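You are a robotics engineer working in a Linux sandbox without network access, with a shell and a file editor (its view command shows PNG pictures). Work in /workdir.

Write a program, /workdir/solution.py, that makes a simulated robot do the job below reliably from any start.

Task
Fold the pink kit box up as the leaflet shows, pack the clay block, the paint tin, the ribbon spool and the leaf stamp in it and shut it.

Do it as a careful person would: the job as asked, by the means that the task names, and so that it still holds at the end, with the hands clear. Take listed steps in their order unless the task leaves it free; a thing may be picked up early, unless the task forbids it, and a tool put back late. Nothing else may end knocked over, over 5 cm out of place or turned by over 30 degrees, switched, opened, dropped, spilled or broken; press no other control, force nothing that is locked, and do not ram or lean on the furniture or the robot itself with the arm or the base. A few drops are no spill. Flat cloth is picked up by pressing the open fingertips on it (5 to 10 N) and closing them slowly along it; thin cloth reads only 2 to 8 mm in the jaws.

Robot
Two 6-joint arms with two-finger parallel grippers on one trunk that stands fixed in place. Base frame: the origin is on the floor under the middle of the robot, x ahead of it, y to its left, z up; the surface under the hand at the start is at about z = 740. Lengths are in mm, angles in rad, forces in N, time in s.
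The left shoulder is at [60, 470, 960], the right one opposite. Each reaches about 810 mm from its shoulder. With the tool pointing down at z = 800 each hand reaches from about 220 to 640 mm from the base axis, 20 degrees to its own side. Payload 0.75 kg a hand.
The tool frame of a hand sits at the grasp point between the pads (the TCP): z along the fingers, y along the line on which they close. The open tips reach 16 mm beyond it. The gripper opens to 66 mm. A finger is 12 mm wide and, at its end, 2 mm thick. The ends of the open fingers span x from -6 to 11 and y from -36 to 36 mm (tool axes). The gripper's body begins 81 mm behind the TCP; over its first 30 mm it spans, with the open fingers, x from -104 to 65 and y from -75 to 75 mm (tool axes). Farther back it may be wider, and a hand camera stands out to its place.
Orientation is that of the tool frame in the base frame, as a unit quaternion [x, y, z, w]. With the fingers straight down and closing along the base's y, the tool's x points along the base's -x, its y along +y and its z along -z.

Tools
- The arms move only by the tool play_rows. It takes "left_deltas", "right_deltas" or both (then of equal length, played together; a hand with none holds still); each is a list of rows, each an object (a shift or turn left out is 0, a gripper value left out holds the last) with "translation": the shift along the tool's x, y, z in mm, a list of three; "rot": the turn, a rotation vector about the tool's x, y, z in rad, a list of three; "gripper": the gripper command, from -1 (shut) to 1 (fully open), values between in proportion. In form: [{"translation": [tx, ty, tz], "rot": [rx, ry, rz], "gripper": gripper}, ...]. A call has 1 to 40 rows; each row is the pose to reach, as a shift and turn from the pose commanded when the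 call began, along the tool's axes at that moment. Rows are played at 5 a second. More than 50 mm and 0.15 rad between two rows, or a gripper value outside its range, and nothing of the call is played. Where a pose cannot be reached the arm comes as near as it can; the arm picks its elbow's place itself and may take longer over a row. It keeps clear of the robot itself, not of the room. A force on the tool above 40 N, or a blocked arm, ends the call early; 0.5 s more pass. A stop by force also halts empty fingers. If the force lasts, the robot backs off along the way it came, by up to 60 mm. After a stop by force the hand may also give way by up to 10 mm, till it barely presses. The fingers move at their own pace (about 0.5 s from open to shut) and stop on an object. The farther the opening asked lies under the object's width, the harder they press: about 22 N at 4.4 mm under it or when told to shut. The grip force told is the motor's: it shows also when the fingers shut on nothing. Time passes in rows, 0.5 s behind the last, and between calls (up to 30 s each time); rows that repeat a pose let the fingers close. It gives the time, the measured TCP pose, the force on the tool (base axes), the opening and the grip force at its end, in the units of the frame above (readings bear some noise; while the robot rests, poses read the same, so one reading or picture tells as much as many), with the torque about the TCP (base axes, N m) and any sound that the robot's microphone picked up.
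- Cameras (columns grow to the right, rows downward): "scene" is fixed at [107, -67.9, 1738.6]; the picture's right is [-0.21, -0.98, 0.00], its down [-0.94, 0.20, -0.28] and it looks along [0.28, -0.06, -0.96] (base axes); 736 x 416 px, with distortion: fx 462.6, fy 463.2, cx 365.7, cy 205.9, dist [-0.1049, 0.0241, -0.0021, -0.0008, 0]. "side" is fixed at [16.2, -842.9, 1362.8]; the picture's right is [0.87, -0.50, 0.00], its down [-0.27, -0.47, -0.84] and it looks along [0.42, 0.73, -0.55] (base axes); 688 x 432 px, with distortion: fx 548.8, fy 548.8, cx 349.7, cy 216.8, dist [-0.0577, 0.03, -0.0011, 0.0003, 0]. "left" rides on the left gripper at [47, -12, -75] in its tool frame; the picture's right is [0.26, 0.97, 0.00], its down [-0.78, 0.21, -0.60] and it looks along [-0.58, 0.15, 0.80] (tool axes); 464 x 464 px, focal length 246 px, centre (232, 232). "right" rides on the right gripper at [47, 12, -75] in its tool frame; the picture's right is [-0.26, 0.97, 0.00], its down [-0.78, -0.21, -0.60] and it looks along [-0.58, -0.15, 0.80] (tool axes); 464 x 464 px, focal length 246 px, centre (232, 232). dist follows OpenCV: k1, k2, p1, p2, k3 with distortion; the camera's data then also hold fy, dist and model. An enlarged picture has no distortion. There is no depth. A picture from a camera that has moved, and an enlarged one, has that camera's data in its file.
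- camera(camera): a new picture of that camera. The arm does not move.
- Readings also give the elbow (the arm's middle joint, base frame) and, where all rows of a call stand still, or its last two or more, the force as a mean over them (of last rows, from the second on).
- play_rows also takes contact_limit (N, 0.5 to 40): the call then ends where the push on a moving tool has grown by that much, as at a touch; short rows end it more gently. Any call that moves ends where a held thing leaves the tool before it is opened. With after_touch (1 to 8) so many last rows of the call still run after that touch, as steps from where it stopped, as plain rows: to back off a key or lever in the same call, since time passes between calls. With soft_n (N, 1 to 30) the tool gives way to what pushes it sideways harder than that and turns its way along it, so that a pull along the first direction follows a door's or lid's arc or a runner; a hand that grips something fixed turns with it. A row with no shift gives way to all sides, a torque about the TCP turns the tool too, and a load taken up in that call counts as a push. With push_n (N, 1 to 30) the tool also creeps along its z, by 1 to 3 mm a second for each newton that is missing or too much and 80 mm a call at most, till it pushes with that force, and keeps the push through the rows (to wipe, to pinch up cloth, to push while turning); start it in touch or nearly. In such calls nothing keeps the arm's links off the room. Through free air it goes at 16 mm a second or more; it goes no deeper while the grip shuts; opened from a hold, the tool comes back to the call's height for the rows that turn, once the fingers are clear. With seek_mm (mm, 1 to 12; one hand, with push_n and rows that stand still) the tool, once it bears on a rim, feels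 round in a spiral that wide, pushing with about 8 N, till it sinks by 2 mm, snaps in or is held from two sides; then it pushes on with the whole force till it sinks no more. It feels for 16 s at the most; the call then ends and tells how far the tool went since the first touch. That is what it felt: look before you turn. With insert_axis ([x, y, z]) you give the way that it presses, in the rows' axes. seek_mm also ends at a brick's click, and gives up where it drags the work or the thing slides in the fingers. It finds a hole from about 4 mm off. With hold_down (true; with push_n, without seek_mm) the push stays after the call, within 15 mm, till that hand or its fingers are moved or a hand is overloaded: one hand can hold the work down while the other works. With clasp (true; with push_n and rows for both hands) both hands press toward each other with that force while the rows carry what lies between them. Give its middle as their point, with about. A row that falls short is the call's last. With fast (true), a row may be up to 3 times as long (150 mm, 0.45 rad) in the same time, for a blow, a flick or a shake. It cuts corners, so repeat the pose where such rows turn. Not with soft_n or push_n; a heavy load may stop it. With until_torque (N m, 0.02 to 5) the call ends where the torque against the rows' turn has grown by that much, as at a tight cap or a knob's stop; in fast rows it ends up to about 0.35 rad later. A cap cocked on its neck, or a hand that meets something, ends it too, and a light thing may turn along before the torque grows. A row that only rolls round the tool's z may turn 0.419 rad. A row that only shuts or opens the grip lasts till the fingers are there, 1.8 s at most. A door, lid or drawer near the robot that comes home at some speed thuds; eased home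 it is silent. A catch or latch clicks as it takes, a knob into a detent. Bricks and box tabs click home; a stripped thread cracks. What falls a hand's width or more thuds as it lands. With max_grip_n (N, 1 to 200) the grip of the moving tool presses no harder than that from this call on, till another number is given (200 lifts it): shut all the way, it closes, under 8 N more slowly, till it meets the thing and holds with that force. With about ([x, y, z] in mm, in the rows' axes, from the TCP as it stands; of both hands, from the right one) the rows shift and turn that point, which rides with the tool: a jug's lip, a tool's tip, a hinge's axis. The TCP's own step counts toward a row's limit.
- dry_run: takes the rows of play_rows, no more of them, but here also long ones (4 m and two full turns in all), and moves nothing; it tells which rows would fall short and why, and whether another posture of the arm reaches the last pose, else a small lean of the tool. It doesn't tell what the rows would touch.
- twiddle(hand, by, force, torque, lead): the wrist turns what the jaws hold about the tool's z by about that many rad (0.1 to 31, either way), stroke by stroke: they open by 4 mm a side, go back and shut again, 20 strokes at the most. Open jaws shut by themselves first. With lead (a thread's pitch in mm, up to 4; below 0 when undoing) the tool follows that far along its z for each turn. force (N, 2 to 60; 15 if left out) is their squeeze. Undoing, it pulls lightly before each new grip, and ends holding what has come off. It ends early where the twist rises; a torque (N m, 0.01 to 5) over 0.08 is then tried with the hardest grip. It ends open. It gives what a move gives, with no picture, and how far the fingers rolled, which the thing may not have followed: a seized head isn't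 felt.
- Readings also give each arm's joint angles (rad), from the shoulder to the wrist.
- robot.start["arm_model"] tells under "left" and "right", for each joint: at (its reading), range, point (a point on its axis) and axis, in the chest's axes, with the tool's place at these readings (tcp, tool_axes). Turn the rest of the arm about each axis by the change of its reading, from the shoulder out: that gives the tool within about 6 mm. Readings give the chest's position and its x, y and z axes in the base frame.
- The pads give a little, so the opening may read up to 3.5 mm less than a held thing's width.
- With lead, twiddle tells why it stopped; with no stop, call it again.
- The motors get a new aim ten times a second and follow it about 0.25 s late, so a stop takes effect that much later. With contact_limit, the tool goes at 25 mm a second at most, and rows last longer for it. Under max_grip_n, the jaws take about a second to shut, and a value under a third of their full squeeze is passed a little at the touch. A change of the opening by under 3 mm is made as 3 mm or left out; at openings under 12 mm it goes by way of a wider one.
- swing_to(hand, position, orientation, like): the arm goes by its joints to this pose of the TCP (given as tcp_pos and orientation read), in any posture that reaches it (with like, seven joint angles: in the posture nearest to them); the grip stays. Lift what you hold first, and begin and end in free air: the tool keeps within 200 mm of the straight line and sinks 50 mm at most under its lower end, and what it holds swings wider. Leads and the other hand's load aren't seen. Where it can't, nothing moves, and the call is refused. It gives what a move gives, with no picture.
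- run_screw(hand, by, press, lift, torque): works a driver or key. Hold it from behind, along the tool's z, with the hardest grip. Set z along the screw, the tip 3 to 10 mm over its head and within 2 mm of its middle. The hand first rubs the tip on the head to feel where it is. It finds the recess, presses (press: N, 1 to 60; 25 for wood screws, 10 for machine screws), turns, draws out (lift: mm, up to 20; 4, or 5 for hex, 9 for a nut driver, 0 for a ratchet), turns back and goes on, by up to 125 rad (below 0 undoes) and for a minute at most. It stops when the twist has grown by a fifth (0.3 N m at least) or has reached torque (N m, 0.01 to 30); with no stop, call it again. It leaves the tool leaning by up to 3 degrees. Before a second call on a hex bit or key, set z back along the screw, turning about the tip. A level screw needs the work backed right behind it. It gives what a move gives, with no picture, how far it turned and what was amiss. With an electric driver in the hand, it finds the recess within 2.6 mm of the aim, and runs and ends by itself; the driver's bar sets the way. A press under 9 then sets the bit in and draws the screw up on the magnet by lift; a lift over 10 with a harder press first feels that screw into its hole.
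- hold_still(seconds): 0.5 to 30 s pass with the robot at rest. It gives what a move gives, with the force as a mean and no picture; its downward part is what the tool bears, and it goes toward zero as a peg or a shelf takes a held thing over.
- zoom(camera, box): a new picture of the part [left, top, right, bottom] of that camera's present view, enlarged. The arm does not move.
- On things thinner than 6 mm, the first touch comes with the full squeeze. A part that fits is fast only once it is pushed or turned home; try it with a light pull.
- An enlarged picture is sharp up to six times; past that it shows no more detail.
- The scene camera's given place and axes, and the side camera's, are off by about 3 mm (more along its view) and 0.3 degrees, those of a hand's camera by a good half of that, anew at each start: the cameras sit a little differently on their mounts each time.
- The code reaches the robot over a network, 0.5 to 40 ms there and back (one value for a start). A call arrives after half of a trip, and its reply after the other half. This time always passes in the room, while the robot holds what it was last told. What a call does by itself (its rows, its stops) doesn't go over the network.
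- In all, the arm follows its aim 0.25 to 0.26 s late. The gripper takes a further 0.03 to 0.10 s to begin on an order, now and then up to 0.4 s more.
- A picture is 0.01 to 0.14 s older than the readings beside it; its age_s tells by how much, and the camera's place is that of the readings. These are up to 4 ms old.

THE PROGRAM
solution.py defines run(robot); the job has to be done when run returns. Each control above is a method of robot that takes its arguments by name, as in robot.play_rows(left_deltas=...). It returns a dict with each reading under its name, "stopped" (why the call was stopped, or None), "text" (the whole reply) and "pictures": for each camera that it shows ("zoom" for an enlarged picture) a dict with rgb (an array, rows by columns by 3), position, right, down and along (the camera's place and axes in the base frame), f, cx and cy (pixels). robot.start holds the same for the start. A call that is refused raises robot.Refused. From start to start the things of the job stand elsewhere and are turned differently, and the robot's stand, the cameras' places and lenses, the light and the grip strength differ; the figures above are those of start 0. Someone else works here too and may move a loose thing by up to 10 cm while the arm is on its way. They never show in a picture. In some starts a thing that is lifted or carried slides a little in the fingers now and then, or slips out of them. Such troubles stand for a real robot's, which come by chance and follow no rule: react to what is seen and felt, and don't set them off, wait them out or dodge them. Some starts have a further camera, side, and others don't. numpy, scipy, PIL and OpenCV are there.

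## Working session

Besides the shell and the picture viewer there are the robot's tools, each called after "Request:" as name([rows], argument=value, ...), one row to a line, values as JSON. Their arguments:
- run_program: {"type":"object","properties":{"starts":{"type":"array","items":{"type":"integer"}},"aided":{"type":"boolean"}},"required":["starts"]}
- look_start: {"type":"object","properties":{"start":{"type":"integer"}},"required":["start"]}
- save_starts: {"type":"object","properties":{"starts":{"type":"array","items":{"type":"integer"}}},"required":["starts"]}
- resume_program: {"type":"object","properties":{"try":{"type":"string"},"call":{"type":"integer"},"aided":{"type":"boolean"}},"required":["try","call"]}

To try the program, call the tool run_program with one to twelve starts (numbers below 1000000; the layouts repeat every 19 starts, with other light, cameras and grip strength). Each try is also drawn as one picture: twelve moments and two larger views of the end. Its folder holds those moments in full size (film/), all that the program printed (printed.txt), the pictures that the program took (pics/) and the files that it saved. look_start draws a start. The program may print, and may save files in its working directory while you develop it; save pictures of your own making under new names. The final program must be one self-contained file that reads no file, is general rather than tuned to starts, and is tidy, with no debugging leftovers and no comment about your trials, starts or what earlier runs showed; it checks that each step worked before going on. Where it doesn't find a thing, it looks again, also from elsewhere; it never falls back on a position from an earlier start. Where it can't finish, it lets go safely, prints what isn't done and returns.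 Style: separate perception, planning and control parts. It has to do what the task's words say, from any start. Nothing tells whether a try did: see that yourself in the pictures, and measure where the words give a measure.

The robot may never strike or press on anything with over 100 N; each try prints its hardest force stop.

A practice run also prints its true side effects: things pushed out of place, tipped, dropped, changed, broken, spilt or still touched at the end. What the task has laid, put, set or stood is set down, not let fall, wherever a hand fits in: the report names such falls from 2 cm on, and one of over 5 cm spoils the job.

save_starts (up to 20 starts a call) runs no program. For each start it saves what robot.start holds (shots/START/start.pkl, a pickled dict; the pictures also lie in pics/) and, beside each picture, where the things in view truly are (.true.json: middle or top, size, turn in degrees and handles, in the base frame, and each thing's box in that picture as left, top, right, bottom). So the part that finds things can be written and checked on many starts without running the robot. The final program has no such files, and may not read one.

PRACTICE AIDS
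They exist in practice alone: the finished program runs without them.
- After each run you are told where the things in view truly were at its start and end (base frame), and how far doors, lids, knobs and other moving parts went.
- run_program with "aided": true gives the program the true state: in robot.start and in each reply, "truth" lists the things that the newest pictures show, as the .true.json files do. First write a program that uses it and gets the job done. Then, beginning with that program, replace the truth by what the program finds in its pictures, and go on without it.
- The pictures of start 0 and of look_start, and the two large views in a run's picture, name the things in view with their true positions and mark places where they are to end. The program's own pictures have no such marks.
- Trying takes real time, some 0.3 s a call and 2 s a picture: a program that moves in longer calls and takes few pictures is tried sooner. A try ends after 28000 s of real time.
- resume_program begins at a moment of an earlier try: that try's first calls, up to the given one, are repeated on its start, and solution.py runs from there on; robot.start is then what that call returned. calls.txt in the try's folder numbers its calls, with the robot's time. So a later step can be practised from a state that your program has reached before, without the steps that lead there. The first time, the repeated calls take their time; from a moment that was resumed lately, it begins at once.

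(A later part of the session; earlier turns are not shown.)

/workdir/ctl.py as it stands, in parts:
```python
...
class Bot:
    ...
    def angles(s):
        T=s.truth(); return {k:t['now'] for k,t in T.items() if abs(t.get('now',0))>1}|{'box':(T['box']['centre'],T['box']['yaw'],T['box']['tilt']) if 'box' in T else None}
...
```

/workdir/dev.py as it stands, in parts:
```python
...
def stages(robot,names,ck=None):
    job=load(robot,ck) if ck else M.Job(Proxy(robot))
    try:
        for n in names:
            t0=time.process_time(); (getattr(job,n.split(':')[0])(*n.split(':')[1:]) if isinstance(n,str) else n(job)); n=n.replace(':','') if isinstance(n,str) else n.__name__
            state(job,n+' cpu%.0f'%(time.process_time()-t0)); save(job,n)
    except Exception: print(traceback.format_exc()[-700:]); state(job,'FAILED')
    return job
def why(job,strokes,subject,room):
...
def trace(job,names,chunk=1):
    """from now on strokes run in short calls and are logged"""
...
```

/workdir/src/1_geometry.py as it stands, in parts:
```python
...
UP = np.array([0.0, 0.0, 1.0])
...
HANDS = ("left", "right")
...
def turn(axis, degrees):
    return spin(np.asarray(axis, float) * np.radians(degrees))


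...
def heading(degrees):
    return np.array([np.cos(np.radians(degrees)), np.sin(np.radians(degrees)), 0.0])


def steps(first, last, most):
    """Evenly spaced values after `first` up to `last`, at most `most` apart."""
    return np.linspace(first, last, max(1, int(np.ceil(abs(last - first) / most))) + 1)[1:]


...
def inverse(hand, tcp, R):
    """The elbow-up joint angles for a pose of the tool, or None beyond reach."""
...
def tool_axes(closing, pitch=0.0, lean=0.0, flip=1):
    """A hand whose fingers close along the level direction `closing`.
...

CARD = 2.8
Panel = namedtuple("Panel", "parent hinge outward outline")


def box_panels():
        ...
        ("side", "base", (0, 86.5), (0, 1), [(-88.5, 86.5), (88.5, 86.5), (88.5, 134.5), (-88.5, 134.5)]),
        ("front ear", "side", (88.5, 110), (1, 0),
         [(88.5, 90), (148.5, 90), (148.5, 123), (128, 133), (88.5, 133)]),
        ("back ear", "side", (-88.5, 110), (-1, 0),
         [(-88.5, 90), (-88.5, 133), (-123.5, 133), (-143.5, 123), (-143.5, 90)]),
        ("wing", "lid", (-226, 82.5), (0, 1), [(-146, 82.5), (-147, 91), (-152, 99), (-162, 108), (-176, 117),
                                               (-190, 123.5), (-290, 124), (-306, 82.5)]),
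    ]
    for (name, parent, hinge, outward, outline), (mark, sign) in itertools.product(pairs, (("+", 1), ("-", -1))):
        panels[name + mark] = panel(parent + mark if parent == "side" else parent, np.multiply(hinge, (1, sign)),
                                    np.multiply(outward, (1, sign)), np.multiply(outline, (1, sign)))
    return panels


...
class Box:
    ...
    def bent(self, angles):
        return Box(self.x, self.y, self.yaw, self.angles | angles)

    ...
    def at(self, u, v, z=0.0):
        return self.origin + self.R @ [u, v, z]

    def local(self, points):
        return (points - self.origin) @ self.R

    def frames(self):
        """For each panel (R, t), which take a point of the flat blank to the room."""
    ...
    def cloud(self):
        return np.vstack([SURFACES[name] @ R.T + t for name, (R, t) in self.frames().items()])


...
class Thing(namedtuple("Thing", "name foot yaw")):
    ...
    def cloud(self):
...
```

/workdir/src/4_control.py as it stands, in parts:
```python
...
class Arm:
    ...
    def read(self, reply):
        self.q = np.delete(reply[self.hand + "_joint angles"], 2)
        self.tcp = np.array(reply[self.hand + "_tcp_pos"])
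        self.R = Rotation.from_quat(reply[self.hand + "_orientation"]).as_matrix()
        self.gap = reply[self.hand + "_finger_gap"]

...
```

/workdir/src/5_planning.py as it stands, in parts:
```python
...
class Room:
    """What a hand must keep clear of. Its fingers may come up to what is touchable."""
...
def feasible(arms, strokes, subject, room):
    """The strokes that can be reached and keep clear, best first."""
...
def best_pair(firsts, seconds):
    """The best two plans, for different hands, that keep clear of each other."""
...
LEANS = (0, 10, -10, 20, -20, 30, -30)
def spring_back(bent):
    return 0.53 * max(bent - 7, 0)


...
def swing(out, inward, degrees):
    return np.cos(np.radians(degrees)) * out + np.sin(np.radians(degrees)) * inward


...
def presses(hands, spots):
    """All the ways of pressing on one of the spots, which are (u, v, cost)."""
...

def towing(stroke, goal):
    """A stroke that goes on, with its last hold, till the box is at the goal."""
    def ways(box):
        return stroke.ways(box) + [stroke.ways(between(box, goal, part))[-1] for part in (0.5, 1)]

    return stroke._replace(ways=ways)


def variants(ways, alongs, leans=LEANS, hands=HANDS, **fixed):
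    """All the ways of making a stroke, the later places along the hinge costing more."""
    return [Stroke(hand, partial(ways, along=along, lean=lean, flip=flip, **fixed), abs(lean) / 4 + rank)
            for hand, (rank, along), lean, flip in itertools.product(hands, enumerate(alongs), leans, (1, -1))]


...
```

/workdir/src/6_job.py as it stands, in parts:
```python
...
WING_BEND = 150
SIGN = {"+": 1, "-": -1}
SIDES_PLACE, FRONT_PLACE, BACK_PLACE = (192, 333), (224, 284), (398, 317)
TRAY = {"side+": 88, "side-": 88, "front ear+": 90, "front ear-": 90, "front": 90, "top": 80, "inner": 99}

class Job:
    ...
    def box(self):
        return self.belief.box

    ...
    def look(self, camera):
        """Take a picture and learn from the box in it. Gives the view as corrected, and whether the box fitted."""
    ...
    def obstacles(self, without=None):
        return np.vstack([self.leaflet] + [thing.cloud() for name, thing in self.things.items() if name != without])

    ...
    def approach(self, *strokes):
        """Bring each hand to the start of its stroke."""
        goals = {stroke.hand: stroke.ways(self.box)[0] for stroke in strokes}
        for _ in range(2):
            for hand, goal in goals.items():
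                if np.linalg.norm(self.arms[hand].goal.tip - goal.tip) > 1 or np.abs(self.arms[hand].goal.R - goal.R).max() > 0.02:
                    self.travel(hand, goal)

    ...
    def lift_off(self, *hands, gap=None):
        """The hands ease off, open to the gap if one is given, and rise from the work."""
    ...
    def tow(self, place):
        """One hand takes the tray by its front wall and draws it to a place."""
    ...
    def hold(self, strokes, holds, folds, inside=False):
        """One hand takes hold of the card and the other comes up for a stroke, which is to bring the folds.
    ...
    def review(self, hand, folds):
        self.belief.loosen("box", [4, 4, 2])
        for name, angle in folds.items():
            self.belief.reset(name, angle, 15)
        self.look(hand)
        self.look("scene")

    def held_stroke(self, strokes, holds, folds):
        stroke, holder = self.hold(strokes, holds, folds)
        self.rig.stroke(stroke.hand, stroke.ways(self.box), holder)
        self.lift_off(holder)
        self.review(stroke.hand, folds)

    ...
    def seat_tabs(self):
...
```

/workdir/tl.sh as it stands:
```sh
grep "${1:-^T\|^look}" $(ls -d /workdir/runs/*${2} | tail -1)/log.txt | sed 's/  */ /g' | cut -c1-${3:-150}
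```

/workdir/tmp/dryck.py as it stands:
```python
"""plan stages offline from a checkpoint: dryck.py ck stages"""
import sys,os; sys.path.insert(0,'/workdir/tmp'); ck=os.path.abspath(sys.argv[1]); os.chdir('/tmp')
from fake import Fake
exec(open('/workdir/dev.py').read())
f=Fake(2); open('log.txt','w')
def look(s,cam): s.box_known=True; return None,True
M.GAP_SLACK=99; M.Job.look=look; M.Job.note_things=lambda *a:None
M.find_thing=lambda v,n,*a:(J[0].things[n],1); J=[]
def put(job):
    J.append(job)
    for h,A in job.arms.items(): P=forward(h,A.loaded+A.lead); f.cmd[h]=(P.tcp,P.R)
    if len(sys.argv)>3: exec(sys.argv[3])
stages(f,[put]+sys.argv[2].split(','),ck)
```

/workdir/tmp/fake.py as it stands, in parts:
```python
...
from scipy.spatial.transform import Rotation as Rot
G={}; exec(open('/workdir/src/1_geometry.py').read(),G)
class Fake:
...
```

Request:
resume_program(try="033_start2", call=246, aided=true)

```text
start 2: the program ran to its end; ended at 569 s after 110 calls; force stops 0; side effects: none; picture: runs/042_start2/film.png
truly, at the start (base frame, mm): pink kit box middle [280.0, -105.0, 741.0], turned 140.0 degrees; clay block middle [487.0, 77.0, 749.0], turned -51.0 degrees; pink kit box inside top [279.0, -106.0, 743.0], turned 140.0 degrees; paint tin middle [531.0, -36.0, 749.0], turned -168.0 degrees; ribbon spool middle [426.0, -257.0, 749.0], turned -105.0 degrees; leaf stamp middle [599.0, -121.0, 749.0], turned -129.0 degrees; leaflet middle [469.0, -500.0, 873.0], turned -143.0 degrees; pink kit box left side middle [364.0, -176.0, 741.0], turned to 0.0 degrees (shut 90.0, open 0.0); pink kit box left back ear middle [290.0, -264.0, 741.0], turned to 0.0 degrees (shut 90.0, open 0.0); pink kit box left front ear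 middle [440.0, -87.0, 741.0], turned to -0.0 degrees (shut 90.0, open 0.0); pink kit box right front ear middle [271.0, 56.0, 741.0], turned to -0.0 degrees (shut 90.0, open 0.0); pink kit box left lid wing middle [209.0, -345.0, 741.0], turned to 0.0 degrees (shut 90.0, open 0.0); pink kit box front wall middle [354.0, -16.0, 741.0], turned to -0.0 degrees (shut 90.0, open 0.0); pink kit box wall top middle [372.0, 4.0, 741.0], turned to -0.0 degrees (shut 90.0, open 0.0); pink kit box inner wall middle [390.0, 25.0, 741.0], turned to 0.0 degrees (shut 90.0, open 0.0); pink kit box right side middle [195.0, -33.0, 741.0], turned to 0.0 degrees (shut 90.0, open 0.0)
truly, at the end (base frame, mm): pink kit box middle [506.0, 65.0, 742.0], turned 138.0 degrees; clay block middle [523.0, 258.0, 749.0], turned 8.0 degrees; pink kit box inside top [505.0, 64.0, 743.0], turned 138.0 degrees; paint tin middle [555.0, -198.0, 749.0], turned -168.0 degrees; ribbon spool middle [463.0, -290.0, 749.0], turned -135.0 degrees; leaf stamp middle [599.0, -121.0, 749.0], turned -129.0 degrees; pink kit box lid flap middle [296.0, -167.0, 761.0], turned to 88.3 degrees (shut 90.0, open 0.0); pink kit box lid middle [354.0, -102.0, 741.0], turned to 0.0 degrees (shut 90.0, open 0.0); pink kit box left lid wing middle [413.0, -160.0, 760.0], turned to 87.9 degrees (shut 90.0, open 0.0); pink kit box back wall middle [428.0, -21.0, 742.0], turned to -0.0 degrees (shut 90.0, open 0.0); pink kit box right back ear middle [392.0, 33.0, 766.0], turned to 62.7 degrees (shut 90.0, open 0.0); pink kit box right lid wing middle [288.0, -47.0, 760.0], turned to 77.1 degrees (shut 90.0, open 0.0); pink kit box left back ear middle [485.0, -52.0, 766.0], turned to 61.9 degrees (shut 90.0, open 0.0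); pink kit box right side middle [442.0, 124.0, 766.0], turned to 89.0 degrees (shut 90.0, open 0.0); pink kit box left side middle [571.0, 7.0, 766.0], turned to 89.0 degrees (shut 90.0, open 0.0); pink kit box wall top middle [566.0, 131.0, 790.0], turned to 86.2 degrees (shut 90.0, open 0.0)
truly, parts that move: pink kit box left side turns from 90 (shut) to 0 (open) degrees: 0 at the start, 0 to 90 on the way, 89 at the end; pink kit box left back ear turns from 90 (shut) to 0 (open) degrees: 0 at the start, -1 to 65.7 on the way, 61.9 at the end; pink kit box left front ear turns from 90 (shut) to 0 (open) degrees: -0 at the start, -0 to 92.8 on the way, 89.6 at the end; pink kit box right front ear turns from 90 (shut) to 0 (open) degrees: -0 at the start, -0 to 93 on the way, 89.6 at the end; pink kit box left lid wing turns from 90 (shut) to 0 (open) degrees: 0 at the start, 0 to 166 on the way, 87.9 at the end; pink kit box front wall turns from 90 (shut) to 0 (open) degrees: -0 at the start, -0 to 90.6 on the way, 89.4 at the end; pink kit box wall top turns from 90 (shut) to 0 (open) degrees: -0 at the start, -0 to 97.5 on the way, 86.2 at the end; pink kit box inner wall turns from 90 (shut) to 0 (open) degrees: 0 at the start, 0 to 108.2 on the way, 92.9 at the end
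gap 8.4
roll_front cpu1 #293 t=418 box [233.9 288.4] 46.6 err [ 1.3  1.4 -0.4] front=96/90 top=80/78 inner=109/101 side+=87/88 side-=87/89 frontE+=90/90 frontE-=91/90
   [298] heard: click, click
seat_tabs cpu0 #298 t=427 box [233.9 288.4] 46.6 err [ 0.3  1.4 -0.4] front=90/89 top=80/89 inner=99/90 side+=88/89 side-=88/89 frontE+=90/90 frontE-=90/90
fold_back_ear- cpu2 #308 t=449 box [227.5 291.8] 46.6 err [-3.7 -2.5 -0.4] front=90/89 top=80/87 inner=99/93 side+=88/89 side-=88/89 frontE+=90/90 frontE-=90/90 backE-=65/62
tow_back cpu1 #315 t=463 box [396.1 318.1] 44.4 err [-2.  -3.9 -0.6] front=90/89 top=80/86 inner=99/93 side+=88/89 side-=88/89 frontE+=90/90 frontE-=90/90 backE-=65/62
fold_back_ear+ cpu2 #324 t=487 box [393.5 307.3] 46.9 err [-3.5 -4.1 -0.1] front=90/89 top=80/86 inner=99/93 side+=88/89 side-=88/89 frontE+=90/90 frontE-=90/90 backE+=69/63 backE-=64/62
raise_wing- cpu2 #336 t=515 box [394.  307.8] 47.4 err [-2.7 -2.1  0.4] front=90/89 top=80/86 inner=99/93 side+=88/89 side-=88/89 frontE+=90/90 frontE-=90/90 backE+=69/63 backE-=64/62 wing-=90/88
raise_wing+ cpu3 #346 t=544 box [394.3 313.1] 46.5 err [-2.8 -3.6 -0.5] front=90/89 top=80/86 inner=99/93 side+=88/89 side-=88/89 frontE+=90/90 frontE-=90/90 backE+=66/63 backE-=64/62 wing+=79/77 wing-=90/88
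raise_flap cpu2 #356 t=569 box [399.6 312.1] 47.4 err [-2.7 -3.1 -0.6] front=90/89 top=80/86 inner=99/93 flap=88/88 side+=88/89 side-=88/89 frontE+=90/90 frontE-=90/90 backE+=65/63 backE-=64/62 wing+=79/77 wing-=89/88
```

View /workdir/runs/042_start2/film.png

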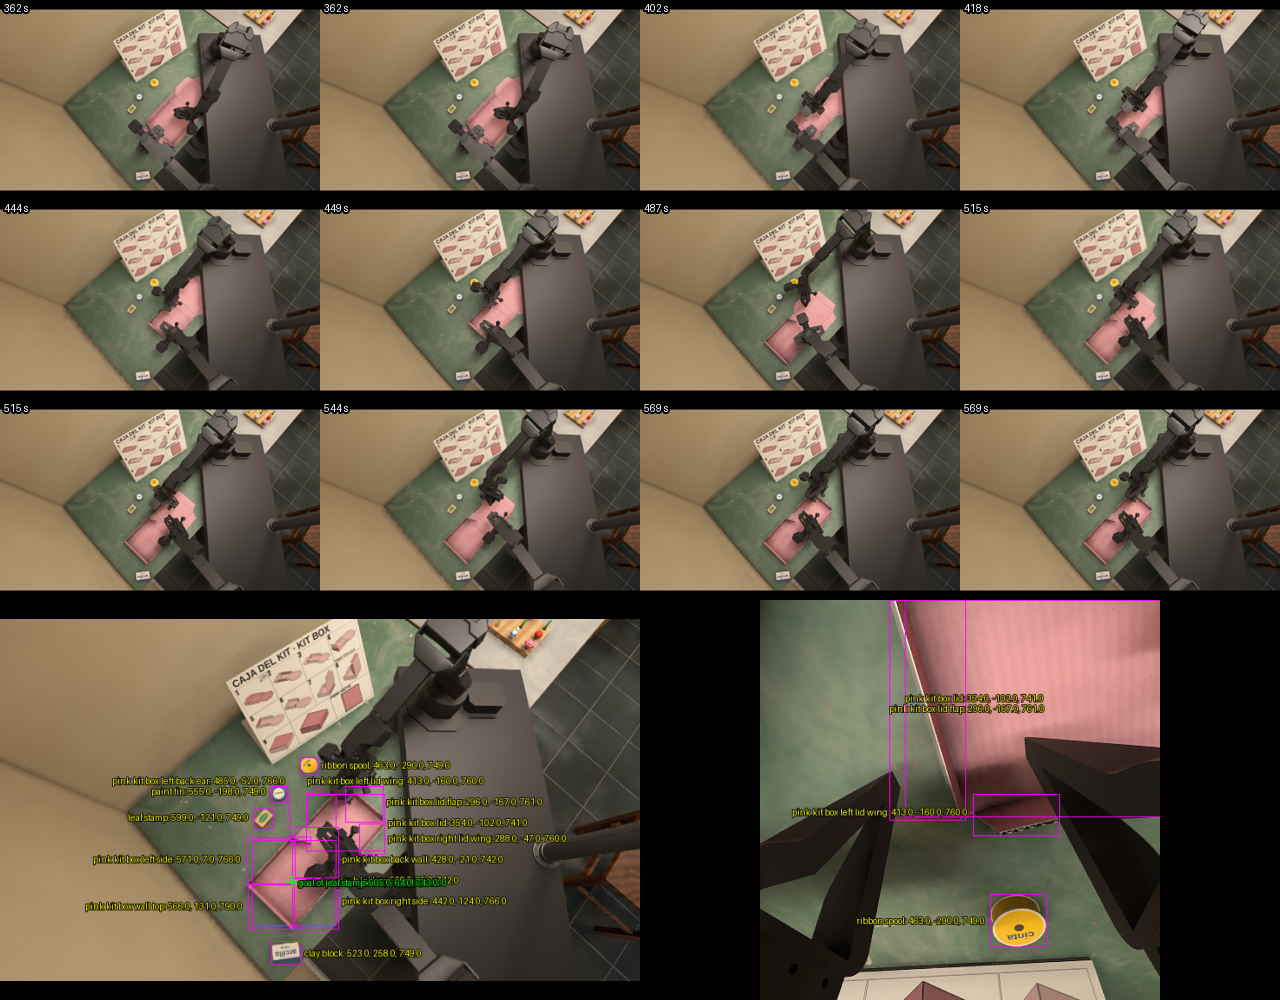

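```bash
cd /workdir
grep -c STOP runs/042_start2/log.txt; grep STOP runs/042_start2/log.txt | cut -c1-160 | sort | uniq -c
```

```text
1
      1 T STOP a move ended early: stopped in row 2 (left hand): the held thing left the tool; the commanded pose is now the measured one
```

```bash
cd /workdir
python3 - <<'E'
p='src/5_planning.py'; s=open(p).read()
new='''def lid_lift_ways(box, along, lean, flip, mark, last):
    """The fingers take a standing wing and lift the lid by it, which bends the back wall to `last`."""
    def way(bent, gap, rise=0.0, step=12):
        R, t = box.bent({"back": bent}).frames()["lid"]
        wing = swing(SIGN[mark] * np.eye(3)[1], UP, box.angles["wing" + mark])
        tip = R @ (np.array([along, 82.5 * SIGN[mark], CARD / 2]) + 25 * wing) + t
        axes = turn(box.v, lean - 20 + bent - first) @ tool_axes(box.v, 0, 0, flip)
        return Way(tip - rise * axes[:, 2], axes, gap, step=step)

    first = box.angles["back"]
    return ([way(first, 30, 50), way(first, 30), way(first, 0), way(first, 0)]
            + [way(bent, 0) for bent in np.r_[steps(first, last, 6), steps(last, spring_back(last), 12)]]
            + [way(spring_back(last), 30)] * 2 + [way(spring_back(last), 30, 55, 20)])


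def on_lid(box, back, lid, along, lean, flip, closing):
    """Shut fingers against the outside of the lid, near its end."""
    slope = back + lid
    R, t = box.bent({"back": back, "lid": lid}).frames()["lid"]
    tilt = np.interp(slope, (60, 135, 180), (35, 22, 12))
    slant = np.radians(np.clip(slope + tilt - 90, -40, 60))
    off = max((6 + 8 / np.cos(slant)) / np.cos(slant) - 22 * np.tan(slant), 6 * np.cos(slant))
    axes = turn(box.v, -tilt) @ turn(box.u, lean) @ tool_axes(box.R @ heading(closing), 0, 0, flip)
    return Way(R @ [-290, along, -off] + t, axes, 0, step=14)


def lid_ways(box, last, **hand):
    """Shut fingers push the lid from behind: the back wall rises, and then the lid bends over to `last`."""
    back, lid = box.angles["back"], box.angles["lid"]
    bends = [(bent, np.interp(bent, (back, 90), (lid, lid + 12))) for bent in np.r_[back, steps(back, 90, 8)]]
    ways = [on_lid(box, *bend, **hand) for bend in bends + [(90, bent) for bent in steps(lid + 12, last, 6)]]
    behind = ways[0]._replace(tip=ways[0].tip - 25 * box.u, step=20)
    return [behind._replace(tip=behind.tip - 60 * behind.R[:, 2]), behind] + ways


def back_wall_ways(box, last, **hand):
    """The lid is pushed over, and let back till it stands by itself."""
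    ways = [on_lid(box, *bend, **hand)._replace(step=25) for bend in ((90, 28), (70, 20), (50, 15), (35, 10))]
    return lid_ways(box, last, **hand) + ways + [ways[-1]._replace(tip=ways[-1].tip - 60 * ways[-1].R[:, 2])]


def shoehorn_ways(box, along, lean, flip):
    """Shut fingers press on the front wall's top, slanted so that the flap slides down them into the box."""
    R = turn(box.v, 40) @ turn(box.u, lean) @ tool_axes(box.v, 0, 0, flip)
    tip = box.at(84, along, 55)
    return [Way(tip + 30 * UP, R, 0), Way(tip + 7 * UP, R, 0, step=9, firm=(box.u,)), Way(tip, R, 0, -16 * UP, 4)]


def towing('''
s=s.replace("def towing(",new)
open(p,'w').write(s)
p='src/6_job.py'; s=open(p).read()
s=s.replace('SIGN = {"+": 1, "-": -1}\n','')
s=s.replace("SIDES_PLACE, FRONT_PLACE, BACK_PLACE = (192, 333), (224, 284), (398, 317)","SIDES_PLACE, FRONT_PLACE, BACK_PLACE, PACK_PLACE = (192, 333), (224, 284), (398, 317), (262, 304)")
s=s.replace('''"top": 80, "inner": 99}''','''"top": 86, "inner": 93}''').replace('"side+": 88, "side-": 88','"side+": 89, "side-": 89')
s+='''
    def lift_lid(self):
        strokes = variants(lid_lift_ways, (-250, -220), (0, 10, -10), mark="-", last=52)
        self.held_stroke(strokes, presses(HANDS, [(u, v, 0) for u in (-20, 10) for v in (0, 40)]), {"back": spring_back(52), "lid": 0})

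    def lid_pushes(self, ways, last):
        return [stroke for closing in (0, 90)
                for stroke in variants(ways, (0, -25, 25), LEANS[:5], closing=closing, last=last)]

    def raise_back(self):
        stroke, holder = self.hold(self.lid_pushes(back_wall_ways, 42), presses(HANDS, [(u, v, 0) for u in (30, 50) for v in (0, 25, 50)]),
                                   {"back": 90, "lid": 45})
        self.rig.stroke(stroke.hand, stroke.ways(self.box), holder)
        self.lift_off(holder)
        self.review(stroke.hand, {"back": 44, "lid": 18, "back ear+": 65, "back ear-": 65})

    def tow_pack(self):
        self.tow(PACK_PLACE)
'''
open(p,'w').write(s)
p='src/1_geometry.py'; s=open(p).read()
s=s.replace('CARD = 2.8\n','CARD = 2.8\nSIGN = {"+": 1, "-": -1}  # marks the panels on the left and on the right\n').replace('itertools.product(pairs, (("+", 1), ("-", -1)))','itertools.product(pairs, SIGN.items())')
open(p,'w').write(s)
E
python3 tmp/dryck.py runs/042_start2/ck_raise_flap.pkl lift_lid,raise_back,tow_pack 2>&1 | cut -c1-70 | tail -12; grep 'plans\|pair' /tmp/log.txt | cut -c1-290 | tail -8
```

```text
put cpu0 #356 t=0 box [399.6 312.1] 47.4 err [223.3 166.9  -2.6] front
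Traceback (most recent call last):
  File "<string>", line 61, in stages
  File "ALL", line 1611, in lift_lid
  File "ALL", line 1544, in held_stroke
  File "ALL", line 1530, in hold
  File "<string>", line 46, in b
  File "ALL", line 952, in best_pair
job.Trouble: the two hands find no room for this step

FAILED #356 t=0 box [399.6 312.1] 47.4 err [223.3 166.9  -2.6] front=9
plans 0 0
```

```bash
cd /workdir && cat > tmp/w1.py <<'E'
b=job.box; before,after=b.cloud(),b.bent({'back':24}).cloud(); still=before[np.linalg.norm(after-before,axis=1)<15]
why(job,variants(lid_lift_ways, (-250,), (0, 10, -10), mark="-", last=52),b,Room(job.obstacles(),still))
E
python3 tmp/dryck.py runs/042_start2/ck_raise_flap.pkl go_home "exec(open('/workdir/tmp/w1.py').read())" 2>&1 | cut -c1-160 | head -12
```

```text
put cpu0 #356 t=0 box [399.6 312.1] 47.4 err [223.3 166.9  -2.6] front=90/-0 top=80/-0 inner=99/0 flap=88/nan side+=88/0 side-=88/0 frontE+=90/-0 frontE-=90/-0 
go_home cpu0 #356 t=0 box [399.6 312.1] 47.4 err [223.3 166.9  -2.6] front=90/-0 top=80/-0 inner=99/0 flap=88/nan side+=88/0 side-=88/0 frontE+=90/-0 frontE-=90
```

```bash
cd /workdir && sed -i 's/axes = turn(box.v, lean - 20 + bent - first) @/axes = turn(box.v, lean - 25 + 0.7 * (bent - first)) @/' src/5_planning.py && sed -i 's/variants(lid_lift_ways, (-250, -220)/variants(lid_lift_ways, (-265, -240)/' src/6_job.py && python3 tmp/dryck.py runs/042_start2/ck_raise_flap.pkl lift_lid,raise_back,tow_pack 2>&1 | cut -c1-70 | tail -12; grep 'plans\|pair' /tmp/log.txt | cut -c1-290 | tail -8
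```

```text
put cpu0 #356 t=0 box [399.6 312.1] 47.4 err [223.3 166.9  -2.6] front
Traceback (most recent call last):
  File "<string>", line 61, in stages
  File "ALL", line 1611, in lift_lid
  File "ALL", line 1544, in held_stroke
  File "ALL", line 1530, in hold
  File "<string>", line 46, in b
  File "ALL", line 952, in best_pair
job.Trouble: the two hands find no room for this step

FAILED #356 t=0 box [399.6 312.1] 47.4 err [223.3 166.9  -2.6] front=9
plans 0 0
```

```bash
cd /workdir && cat > tmp/w1.py <<'E'
b=job.box; before,after=b.cloud(),b.bent({'back':24}).cloud(); still=before[np.linalg.norm(after-before,axis=1)<15]
for w in lid_lift_ways(b,-265,0,1,'-',52)[::2]: print(b.local(w.tip),w.R[:,2]@b.R, inverse('right',w.tip-w.R@TIP,w.R))
why(job,variants(lid_lift_ways, (-265,), (0, 10, -10), mark="-", last=52),b,Room(job.obstacles(),still))
E
python3 tmp/dryck.py runs/042_start2/ck_raise_flap.pkl go_home "exec(open('/workdir/tmp/w1.py').read())" 2>&1 | cut -c1-160 | head -18
```

```text
[-286.1  -82.8   71.7] [ 0.4  0.  -0.9] [ 0.7  0.2  2.2  0.2  0.3 -0.4]
[-265.   -82.8   26.4] [ 0.4  0.  -0.9] [ 0.7  0.4  2.1  0.4  0.2 -0.5]
[-261.6  -82.8   43.7] [ 0.4  0.  -0.9] [ 0.7  0.4  2.1  0.1  0.3 -0.3]
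[-249.7  -82.8   77. ] [ 0.2 -0.  -1. ] [ 0.7  0.4  1.9  0.   0.7 -0.2]
[-231.3  -82.8  107.1] [ 0.1  0.  -1. ] [ 0.7  0.4  1.6  0.   1.  -0.1]
[-207.3  -82.8  133. ] [-0.1  0.  -1. ] [ 0.7  0.6  1.3 -0.   1.3 -0.1]
[-178.6  -82.8  153.5] [-0.2 -0.  -1. ] [ 0.7  0.8  0.8 -0.   1.7 -0.1]
[-222.9  -82.8  117.4] [ 0. -0. -1.] [ 0.7  0.5  1.5  0.   1.1 -0.1]
[-240.1  -82.8   94.4] [ 0.1  0.  -1. ] [ 0.7  0.4  1.7  0.   0.9 -0.1]
[-248.   -82.8  148.8] [ 0.1  0.  -1. ] [ 0.7  0.3  1.7  0.   1.  -0.1]
right {'along': -265, 'lean': 0, 'flip': 1, 'mark': '-'} slack -0.06 way1 q5 
right {'along': -265, 'lean': 0, 'flip': -1, 'mark': '-'} slack -0.08 way12 q6 
right {'along': -265, 'lean': -10, 'flip': 1, 'mark': '-'} slack -0.14 way4 q5 
right {'along': -265, 'lean': -10, 'flip': -1, 'mark': '-'} slack -0.15 way4 q5 
put cpu0 #356 t=0 box [399.6 312.1] 47.4 err [223.3 166.9  -2.6] front=90/-0 top=80/-0 inner=99/0 flap=88/nan side+=88/0 side-=88/0 frontE+=90/-0 frontE-=90/-0 
go_home cpu0 #356 t=0 box [399.6 312.1] 47.4 err [223.3 166.9  -2.6] front=90/-0 top=80/-0 inner=99/0 flap=88/nan side+=88/0 side-=88/0 frontE+=90/-0 frontE-=90
```

```bash
cd /workdir && sed -i 's/lean - 25 + 0.7 \* (bent - first)/lean - 12 + 0.35 * (bent - first)/; s/tilt = np.interp(slope, (60, 135, 180), (35, 22, 12))/tilt = np.interp(slope, (25, 90, 135, 180), (14, 26, 22, 12))/' src/5_planning.py && sed -i 's/variants(lid_lift_ways, (-265, -240), (0, 10, -10)/variants(lid_lift_ways, (-250, -235), (0, 6, -6)/' src/6_job.py && python3 tmp/dryck.py runs/042_start2/ck_raise_flap.pkl lift_lid,raise_back,tow_pack 2>&1 | cut -c1-70 | tail -12; grep 'plans\|pair' /tmp/log.txt | cut -c1-290 | tail -8
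```

```text
put cpu0 #356 t=0 box [399.6 312.1] 47.4 err [223.3 166.9  -2.6] front
lift_lid cpu1 #362 t=23 box [399.6 312.1] 47.4 err [223.3 166.9  -2.6]
Traceback (most recent call last):
  File "<string>", line 61, in stages
  File "ALL", line 1618, in raise_back
  File "ALL", line 1530, in hold
  File "<string>", line 46, in b
  File "ALL", line 952, in best_pair
job.Trouble: the two hands find no room for this step

FAILED #362 t=23 box [399.6 312.1] 47.4 err [223.3 166.9  -2.6] front=
plans 6 116
pair ('right', {'along': -250, 'lean': 0, 'flip': 1, 'mark': '-', 'last': 52}) ('left', {'spot': [10, 40], 'closing': 315, 'pitch': 15, 'lean': 0, 'flip': 1})
plans 0 0
```

```bash
cd /workdir && python3 - <<'E'
p='src/6_job.py'; s=open(p).read()
s=s.replace("SIDES_PLACE, FRONT_PLACE, BACK_PLACE, PACK_PLACE = (192, 333), (224, 284), (398, 317), (262, 304)","SIDES_PLACE, FRONT_PLACE, BACK_PLACE, LID_PLACE, PACK_PLACE = (192, 333), (224, 284), (398, 317), (338, 315), (262, 304)")
s+='''
    def tow_lid(self):
        self.tow(LID_PLACE)

    def shut_lid(self):
        pushes = self.lid_pushes(lid_ways, 80)
        horns = variants(shoehorn_ways, (30, 0, 50), LEANS[:5])
        pusher, horn = best_pair(feasible(self.arms, pushes, self.box, Room(self.obstacles())),
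                                 feasible(self.arms, horns, self.box, Room(self.obstacles(), self.box.bent({"back": 90, "lid": 70}).cloud())))
        self.approach(horn, pusher)
        self.look(horn.hand)
        self.rig.stroke(horn.hand, horn.ways(self.box))
        self.rig.stroke(pusher.hand, pusher.ways(self.box))
        self.lift_off(horn.hand)
        self.pusher = pusher
'''
open(p,'w').write(s)
E
python3 tmp/dryck.py runs/042_start2/ck_raise_flap.pkl lift_lid,tow_lid,raise_back,tow_pack,shut_lid 2>&1 | cut -c1-70 | tail -12; grep 'plans\|pair' /tmp/log.txt | cut -c1-290 | tail -8
```

```text
put cpu0 #356 t=0 box [399.6 312.1] 47.4 err [223.3 166.9  -2.6] front
lift_lid cpu1 #362 t=23 box [399.6 312.1] 47.4 err [223.3 166.9  -2.6]
tow_lid cpu0 #366 t=33 box [338. 315.] 45.0 err [181.7 121.3  -5. ] fr
Traceback (most recent call last):
  File "<string>", line 61, in stages
  File "ALL", line 1618, in raise_back
  File "ALL", line 1530, in hold
  File "<string>", line 46, in b
  File "ALL", line 952, in best_pair
job.Trouble: the two hands find no room for this step

FAILED #366 t=33 box [338. 315.] 45.0 err [181.7 121.3  -5. ] front=90
plans 6 116
pair ('right', {'along': -250, 'lean': 0, 'flip': 1, 'mark': '-', 'last': 52}) ('left', {'spot': [10, 40], 'closing': 315, 'pitch': 15, 'lean': 0, 'flip': 1})
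plans 19 0
```

```bash
cd /workdir && python3 - <<'E'
p='src/5_planning.py'; s=open(p).read()
s=s.replace("for bend in ((90, 28), (70, 20), (50, 15), (35, 10))]","for bend in ((75, 8), (55, 4), (32, 0))]")
s=s.replace("+ [(90, bent) for bent in steps(lid + 12, last, 6)]]","+ [(90, bent) for bent in steps(lid + 12, max(last, lid + 12), 6)]]")
open(p,'w').write(s)
p='src/6_job.py'; s=open(p).read()
s=s.replace("self.lid_pushes(back_wall_ways, 42)","self.lid_pushes(back_wall_ways, 16)").replace('{"back": 90, "lid": 45})','{"back": 90, "lid": 16})').replace('{"back": 44, "lid": 18,','{"back": 44, "lid": 3,')
open(p,'w').write(s)
E
python3 tmp/dryck.py runs/042_start2/ck_raise_flap.pkl lift_lid,tow_lid,raise_back,tow_pack,shut_lid 2>&1 | cut -c1-70 | tail -12; grep 'plans\|pair' /tmp/log.txt | cut -c1-290 | tail -4
```

```text
put cpu0 #356 t=0 box [399.6 312.1] 47.4 err [223.3 166.9  -2.6] front
lift_lid cpu1 #362 t=23 box [399.6 312.1] 47.4 err [223.3 166.9  -2.6]
tow_lid cpu0 #366 t=33 box [338. 315.] 45.0 err [181.7 121.3  -5. ] fr
raise_back cpu2 #372 t=56 box [338. 315.] 45.0 err [181.7 121.3  -5. ]
tow_pack cpu0 #376 t=67 box [262. 304.] 45.0 err [120.2  75.3  -5. ] f
shut_lid cpu1 #383 t=88 box [262. 304.] 45.0 err [120.2  75.3  -5. ] f
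plans 19 35
pair ('right', {'along': -25, 'lean': 20, 'flip': 1, 'closing': 90, 'last': 16}) ('left', {'spot': [50, 25], 'closing': 270, 'pitch': 15, 'lean': 0, 'flip': -1})
plans 53 16
pair ('right', {'along': -25, 'lean': 0, 'flip': 1, 'closing': 0, 'last': 80}) ('left', {'along': 30, 'lean': -20, 'flip': 1})
```

```bash
cd /workdir && cat > solution.py <<'E'
exec(open('/workdir/dev.py').read())
def t(job): trace(job,['back','lid','wing+','wing-','flap'],3)
def run(robot):
    stages(robot,['lift_lid','tow_lid','raise_back','tow_pack',t,'shut_lid'],'/workdir/runs/042_start2/ck_raise_flap.pkl')
E
```

```text
(no output)
```

Request:
resume_program(try="042_start2", call=356, aided=true)

```text
start 2: the program ran to its end; ended at 619 s after 21 calls; force stops 1, the hardest at 50 N; side effects: kit box flap is still touched; picture: runs/043_start2/film.png
truly, at the start (base frame, mm): pink kit box middle [280.0, -105.0, 741.0], turned 140.0 degrees; clay block middle [487.0, 77.0, 749.0], turned -51.0 degrees; pink kit box inside top [279.0, -106.0, 743.0], turned 140.0 degrees; paint tin middle [531.0, -36.0, 749.0], turned -168.0 degrees; ribbon spool middle [426.0, -257.0, 749.0], turned -105.0 degrees; leaf stamp middle [599.0, -121.0, 749.0], turned -129.0 degrees; leaflet middle [469.0, -500.0, 873.0], turned -143.0 degrees; pink kit box left side middle [364.0, -176.0, 741.0], turned to 0.0 degrees (shut 90.0, open 0.0); pink kit box left back ear middle [290.0, -264.0, 741.0], turned to 0.0 degrees (shut 90.0, open 0.0); pink kit box left front ear middle [440.0, -87.0, 741.0], turned to -0.0 degrees (shut 90.0, open 0.0); pink kit box right front ear middle [271.0, 56.0, 741.0], turned to -0.0 degrees (shut 90.0, open 0.0); pink kit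 box left lid wing middle [209.0, -345.0, 741.0], turned to 0.0 degrees (shut 90.0, open 0.0); pink kit box front wall middle [354.0, -16.0, 741.0], turned to -0.0 degrees (shut 90.0, open 0.0); pink kit box wall top middle [372.0, 4.0, 741.0], turned to -0.0 degrees (shut 90.0, open 0.0); pink kit box inner wall middle [390.0, 25.0, 741.0], turned to 0.0 degrees (shut 90.0, open 0.0); pink kit box right side middle [195.0, -33.0, 741.0], turned to 0.0 degrees (shut 90.0, open 0.0)
truly, at the end (base frame, mm): pink kit box middle [469.0, 18.0, 741.0], turned 135.0 degrees; clay block middle [523.0, 258.0, 749.0], turned 8.0 degrees; pink kit box inside top [467.0, 17.0, 743.0], turned 135.0 degrees; paint tin middle [555.0, -198.0, 749.0], turned -168.0 degrees; ribbon spool middle [463.0, -290.0, 749.0], turned -135.0 degrees; leaf stamp middle [599.0, -121.0, 749.0], turned -129.0 degrees; pink kit box right front ear middle [491.0, 121.0, 766.0], turned to 89.6 degrees (shut 90.0, open 0.0); pink kit box inner wall middle [529.0, 78.0, 766.0], turned to 93.4 degrees (shut 90.0, open 0.0); pink kit box front wall middle [534.0, 83.0, 766.0], turned to 89.4 degrees (shut 90.0, open 0.0); pink kit box lid flap middle [252.0, -198.0, 793.0], turned to 90.3 degrees (shut 90.0, open 0.0); pink kit box wall top middle [531.0, 80.0, 790.0], turned to 85.7 degrees (shut 90.0, open 0.0); pink kit box right side middle [407.0, 80.0, 766.0], turned to 88.9 degrees (shut 90.0, open 0.0); pink kit box left front ear middle [572.0, 39.0, 766.0], turned to 89.6 degrees (shut 90.0, open 0.0); pink kit box lid middle [309.0, -141.0, 758.0], turned to 10.8 degrees (shut 90.0, open 0.0); pink kit box left lid wing middle [368.0, -199.0, 777.0], turned to 87.9 degrees (shut 90.0, open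 0.0); pink kit box left side middle [530.0, -44.0, 766.0], turned to 88.9 degrees (shut 90.0, open 0.0)
truly, parts that move: pink kit box left side turns from 90 (shut) to 0 (open) degrees: 0 at the start, 0 to 90 on the way, 88.9 at the end; pink kit box left back ear turns from 90 (shut) to 0 (open) degrees: 0 at the start, -1 to 65.7 on the way, 62 at the end; pink kit box left front ear turns from 90 (shut) to 0 (open) degrees: -0 at the start, -0 to 92.8 on the way, 89.6 at the end; pink kit box right front ear turns from 90 (shut) to 0 (open) degrees: -0 at the start, -0 to 93 on the way, 89.6 at the end; pink kit box left lid wing turns from 90 (shut) to 0 (open) degrees: 0 at the start, 0 to 166 on the way, 87.9 at the end; pink kit box front wall turns from 90 (shut) to 0 (open) degrees: -0 at the start, -0 to 90.6 on the way, 89.4 at the end; pink kit box wall top turns from 90 (shut) to 0 (open) degrees: -0 at the start, -0 to 97.5 on the way, 85.7 at the end; pink kit box inner wall turns from 90 (shut) to 0 (open) degrees: 0 at the start, 0 to 108.2 on the way, 93.4 at the end
lift_lid cpu1 #365 t=594 box [395.9 313.2] 46.6 err [-2.6 -2.5 -0.4] front=90/89 top=80/86 inner=99/93 back=2/-0 lid=6/-0 flap=88/88 side+=88/89 side-=88/89 frontE+=90/90 frontE-=90/90 backE+=65/63 backE-=64/62 wing+=78/77 wing-=89/88
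tow_lid cpu1 #372 t=605 box [339.6 318.3] 44.6 err [-2.8 -3.  -0.4] front=90/89 top=80/86 inner=99/93 back=2/-2 lid=6/-0 flap=88/88 side+=88/89 side-=88/89 frontE+=90/90 frontE-=90/90 backE+=64/63 backE-=64/62 wing+=78/77 wing-=89/88
  poor fit right 115 0.5
Traceback (most recent call last):
  File "<string>", line 61, in stages
  File "ALL", line 1620, in raise_back
  File "ALL", line 836, in stroke
  File "ALL", line 828, in send
  File "<string>", line 40, in p
  File "ALL", line 810, in play
job.Trouble: a move ended early: stopped in row 6 (right hand): the force on the tool passed its limit at 50 N (the readings are from after the stop); the commanded pose is now the measured one

FAILED #377 t=619 box [339.6 318.3] 44.6 err [-3.8 -3.  -0.4] front=90/89 top=80/86 inner=99/93 back=2/-2 lid=6/11 flap=88/90 side+=88/89 side-=88/89 frontE+=90/90 frontE-=90/90 backE+=64/63 backE-=64/62 wing+=78/77 wing-=89/88
```

```bash
cd /workdir && ./tl.sh '^T' '' 170 | tail -22
```

```text
T STOP a move ended early: stopped in row 6 (right hand): the force on the tool passed its limit at 50 N (the readings are from after the stop); the commande
```

```bash
cd /workdir && grep '^#36[0-5]\|^#35\|^pair' runs/043_start2/log.txt | sed 's/side.*front=89 top=86 inner=93//' | cut -c1-230 | head -9; cat > solution.py <<'E'
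exec(open('/workdir/dev.py').read())
def t(job): trace(job,['back','lid','wing+','wing-','flap'],2)
def run(robot):
    stages(robot,[t,'lift_lid'],'/workdir/runs/042_start2/ck_raise_flap.pkl')
E
```

```text
pair ('right', {'along': -250, 'lean': 0, 'flip': 1, 'mark': '-', 'last': 52}) ('left', {'spot': [10, 40], 'closing': 315, 'pitch': 15, 'lean': 0, 'flip': 1})
#357 left n=21 tip [408.9 275. ] z70.6 miss [ 3.  -1.6  5.8] gap 0.0  wing-=88 wing+=77 flap=88
#358 right n=15 tip [146.9 406.1] z79.1 miss [2.9 2.6 3.8] gap 30.0  wing-=88 wing+=77 flap=88
#360 left n=9 tip [410.3 270.8] z3.9 miss [1.2 2.4 1.1] gap 0.0  wing-=88 wing+=77 flap=88
#362 right n=42 tip [174.6 405.1] z143.9 miss [0.8 0.6 0.6] gap 30.0 left n=42 tip [406.3 271.7] z4.2 miss [-1.  -1.   1.4] gap 0.0  wing-=88 wing+=77 flap=88
#363 left n=11 tip [404.1 273.1] z76.0 miss [-0.6 -2.6  2. ] gap 0.0  wing-=88 wing+=77 flap=88
pair ('right', {'along': -25, 'lean': 20, 'flip': 1, 'closing': 90, 'last': 16}) ('left', {'spot': [50, 25], 'closing': 270, 'pitch': 15, 'lean': 0, 'flip': -1})
```

Request:
resume_program(try="042_start2", call=356, aided=true)

```text
start 2: the program ran to its end; ended at 604 s after 28 calls; force stops 0; side effects: none; picture: runs/044_start2/film.png
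truly, at the start (base frame, mm): pink kit box middle [280.0, -105.0, 741.0], turned 140.0 degrees; clay block middle [487.0, 77.0, 749.0], turned -51.0 degrees; pink kit box inside top [279.0, -106.0, 743.0], turned 140.0 degrees; paint tin middle [531.0, -36.0, 749.0], turned -168.0 degrees; ribbon spool middle [426.0, -257.0, 749.0], turned -105.0 degrees; leaf stamp middle [599.0, -121.0, 749.0], turned -129.0 degrees; leaflet middle [469.0, -500.0, 873.0], turned -143.0 degrees; pink kit box left side middle [364.0, -176.0, 741.0], turned to 0.0 degrees (shut 90.0, open 0.0); pink kit box left back ear middle [290.0, -264.0, 741.0], turned to 0.0 degrees (shut 90.0, open 0.0); pink kit box left front ear middle [440.0, -87.0, 741.0], turned to -0.0 degrees (shut 90.0, open 0.0); pink kit box right front ear middle [271.0, 56.0, 741.0], turned to -0.0 degrees (shut 90.0, open 0.0); pink kit box left lid wing middle [209.0, -345.0, 741.0], turned to 0.0 degrees (shut 90.0, open 0.0); pink kit box front wall middle [354.0, -16.0, 741.0], turned to -0.0 degrees (shut 90.0, open 0.0); pink kit box wall top middle [372.0, 4.0, 741.0], turned to -0.0 degrees (shut 90.0, open 0.0); pink kit box inner wall middle [390.0, 25.0, 741.0], turned to 0.0 degrees (shut 90.0, open 0.0); pink kit box right side middle [195.0, -33.0, 741.0], turned to 0.0 degrees (shut 90.0, open 0.0)
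truly, at the end (base frame, mm): pink kit box middle [503.0, 59.0, 742.0], turned 136.0 degrees; clay block middle [523.0, 258.0, 749.0], turned 8.0 degrees; paint tin middle [555.0, -198.0, 749.0], turned -168.0 degrees; ribbon spool middle [463.0, -290.0, 749.0], turned -135.0 degrees; leaf stamp middle [599.0, -121.0, 749.0], turned -129.0 degrees; pink kit box right side middle [441.0, 120.0, 766.0], turned to 88.9 degrees (shut 90.0, open 0.0); pink kit box wall top middle [565.0, 123.0, 790.0], turned to 86.2 degrees (shut 90.0, open 0.0); pink kit box inner wall middle [562.0, 120.0, 766.0], turned to 92.9 degrees (shut 90.0, open 0.0); pink kit box front wall middle [567.0, 126.0, 766.0], turned to 89.4 degrees (shut 90.0, open 0.0); pink kit box left lid wing middle [408.0, -159.0, 778.0], turned to 87.9 degrees (shut 90.0, open 0.0); pink kit box right back ear middle [388.0, 30.0, 766.0], turned to 62.7 degrees (shut 90.0, open 0.0); pink kit box left front ear middle [606.0, 83.0, 766.0], turned to 89.6 degrees (shut 90.0, open 0.0); pink kit box left side middle [566.0, -1.0, 766.0], turned to 88.9 degrees (shut 90.0, open 0.0); pink kit box back wall middle [423.0, -24.0, 741.0], turned to -0.0 degrees (shut 90.0, open 0.0); pink kit box lid flap middle [292.0, -161.0, 797.0], turned to 88.2 degrees (shut 90.0, open 0.0); pink kit box left back ear middle [479.0, -57.0, 766.0], turned to 62.1 degrees (shut 90.0, open 0.0)
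truly, parts that move: pink kit box left side turns from 90 (shut) to 0 (open) degrees: 0 at the start, 0 to 89 on the way, 88.9 at the end; pink kit box left back ear turns from 90 (shut) to 0 (open) degrees: 0 at the start, 0 to 63.4 on the way, 62.1 at the end; pink kit box left front ear turns from 90 (shut) to 0 (open) degrees: -0 at the start, -0 to 89.6 on the way, 89.6 at the end; pink kit box right front ear turns from 90 (shut) to 0 (open) degrees: -0 at the start, -0 to -0 on the way, -0 at the end; pink kit box left lid wing turns from 90 (shut) to 0 (open) degrees: 0 at the start, 0 to 89.8 on the way, 87.9 at the end; pink kit box front wall turns from 90 (shut) to 0 (open) degrees: -0 at the start, -0 to 89.4 on the way, 89.4 at the end; pink kit box wall top turns from 90 (shut) to 0 (open) degrees: -0 at the start, -0 to 86.2 on the way, 86.2 at the end; pink kit box inner wall turns from 90 (shut) to 0 (open) degrees: 0 at the start, 0 to 92.9 on the way, 92.9 at the end
t cpu0 #356 t=569 box [399.6 312.1] 47.4 err [-2.7 -3.1 -0.6] front=90/nan top=80/86 inner=99/nan flap=88/88 side+=88/89 side-=88/89 frontE+=90/nan frontE-=90/nan backE+=65/63 backE-=64/62 wing+=79/77 wing-=89/88
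lift_lid cpu2 #384 t=604 box [396.  313.6] 46.2 err [-1.2 -0.7  0.2] front=90/89 top=80/86 inner=99/93 back=3/-0 lid=4/12 flap=88/88 side+=88/89 side-=88/89 frontE+=90/nan frontE-=90/90 backE+=65/63 backE-=64/62 wing+=78/77 wing-=89/88
```

```bash
cd /workdir && ./tl.sh '^T' '' 170 | tail -22
```

```text
T at -254,-84,69 push 0,0,0 lag -4,1,-3 gap 30/30 | -0 -0 77 88 88 | box 0,0,0 0 F 4 29
T at -252,-84,47 push 0,0,0 lag -2,1,-1 gap 30/30 | -0 -0 77 88 88 | box 0,0,0 0 F 5 29
T at -247,-84,28 push 0,0,0 lag -3,1,-1 gap 30/30 | -0 -0 77 88 88 | box 0,0,0 0 F 6 28
T at -245,-83,28 push 0,0,0 lag -5,0,-1 gap 0/2 | -0 -0 77 89 88 | box 1,-1,0 0 F 6 28
T at -244,-83,34 push 0,0,0 lag -4,0,0 gap 0/2 | -0 -3 77 90 88 | box 1,-1,0 0 F 8 29
T at -243,-81,46 push 0,0,0 lag -1,-2,3 gap 0/2 | -0 -0 77 90 88 | box -1,-1,0 -1 F 11 28
T at -237,-80,62 push 0,0,0 lag -2,-3,3 gap 0/2 | -0 8 77 90 88 | box -2,-1,0 -1 F 5 28
T at -230,-80,74 push 0,0,0 lag -1,-3,5 gap 0/2 | -0 14 77 89 88 | box -2,-1,2 -1 F 9 30
T at -224,-80,86 push 0,0,0 lag 1,-3,7 gap 0/2 | -0 19 77 88 88 | box -2,-2,3 -1 F 9 30
T at -215,-80,97 push 0,0,0 lag 2,-3,9 gap 0/2 | -0 25 77 88 88 | box -2,-2,4 0 F 11 30
T at -204,-81,108 push 0,0,0 lag 3,-2,10 gap 0/2 | -0 31 77 87 88 | box -2,-3,6 0 F 13 30
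T at -193,-81,117 push 0,0,0 lag 3,-2,11 gap 0/2 | -0 38 77 86 88 | box -1,-4,7 0 F 14 28
T at -180,-83,124 push 0,0,0 lag 4,0,13 gap 0/2 | -0 43 77 86 88 | box 0,-4,8 1 F 17 28
T at -179,-84,117 push 0,0,0 lag 2,1,19 gap 0/2 | -0 45 77 88 88 | box -1,-4,3 0 F 22 21
T at -191,-82,112 push 0,0,0 lag 0,-1,15 gap 0/2 | -0 40 77 88 88 | box -3,-3,3 0 F 22 29
T at -203,-79,106 push 0,0,0 lag -1,-4,9 gap 0/2 | -0 36 77 89 88 | box -5,-2,2 -1 F 18 23
T at -213,-78,98 push 0,0,0 lag -2,-5,5 gap 0/2 | -0 30 77 90 88 | box -6,-1,0 -2 F 17 23
T at -223,-78,89 push 0,0,0 lag -3,-5,-1 gap 0/2 | -0 25 77 89 88 | box -6,-2,0 -2 F 14 23
T at -226,-83,88 push 0,0,0 lag 0,0,0 gap 30/30 | 0 12 77 88 88 | box -6,-2,0 -2 F 9 24
T at -227,-83,108 push 0,0,0 lag -1,0,-1 gap 30/30 | 0 12 77 88 88 | box -6,-2,0 -2 F 4 24
T at -228,-84,144 push 0,0,0 lag -2,1,-1 gap 30/30 | 0 12 77 88 88 | box -6,-2,0 -2 F 4 25
```

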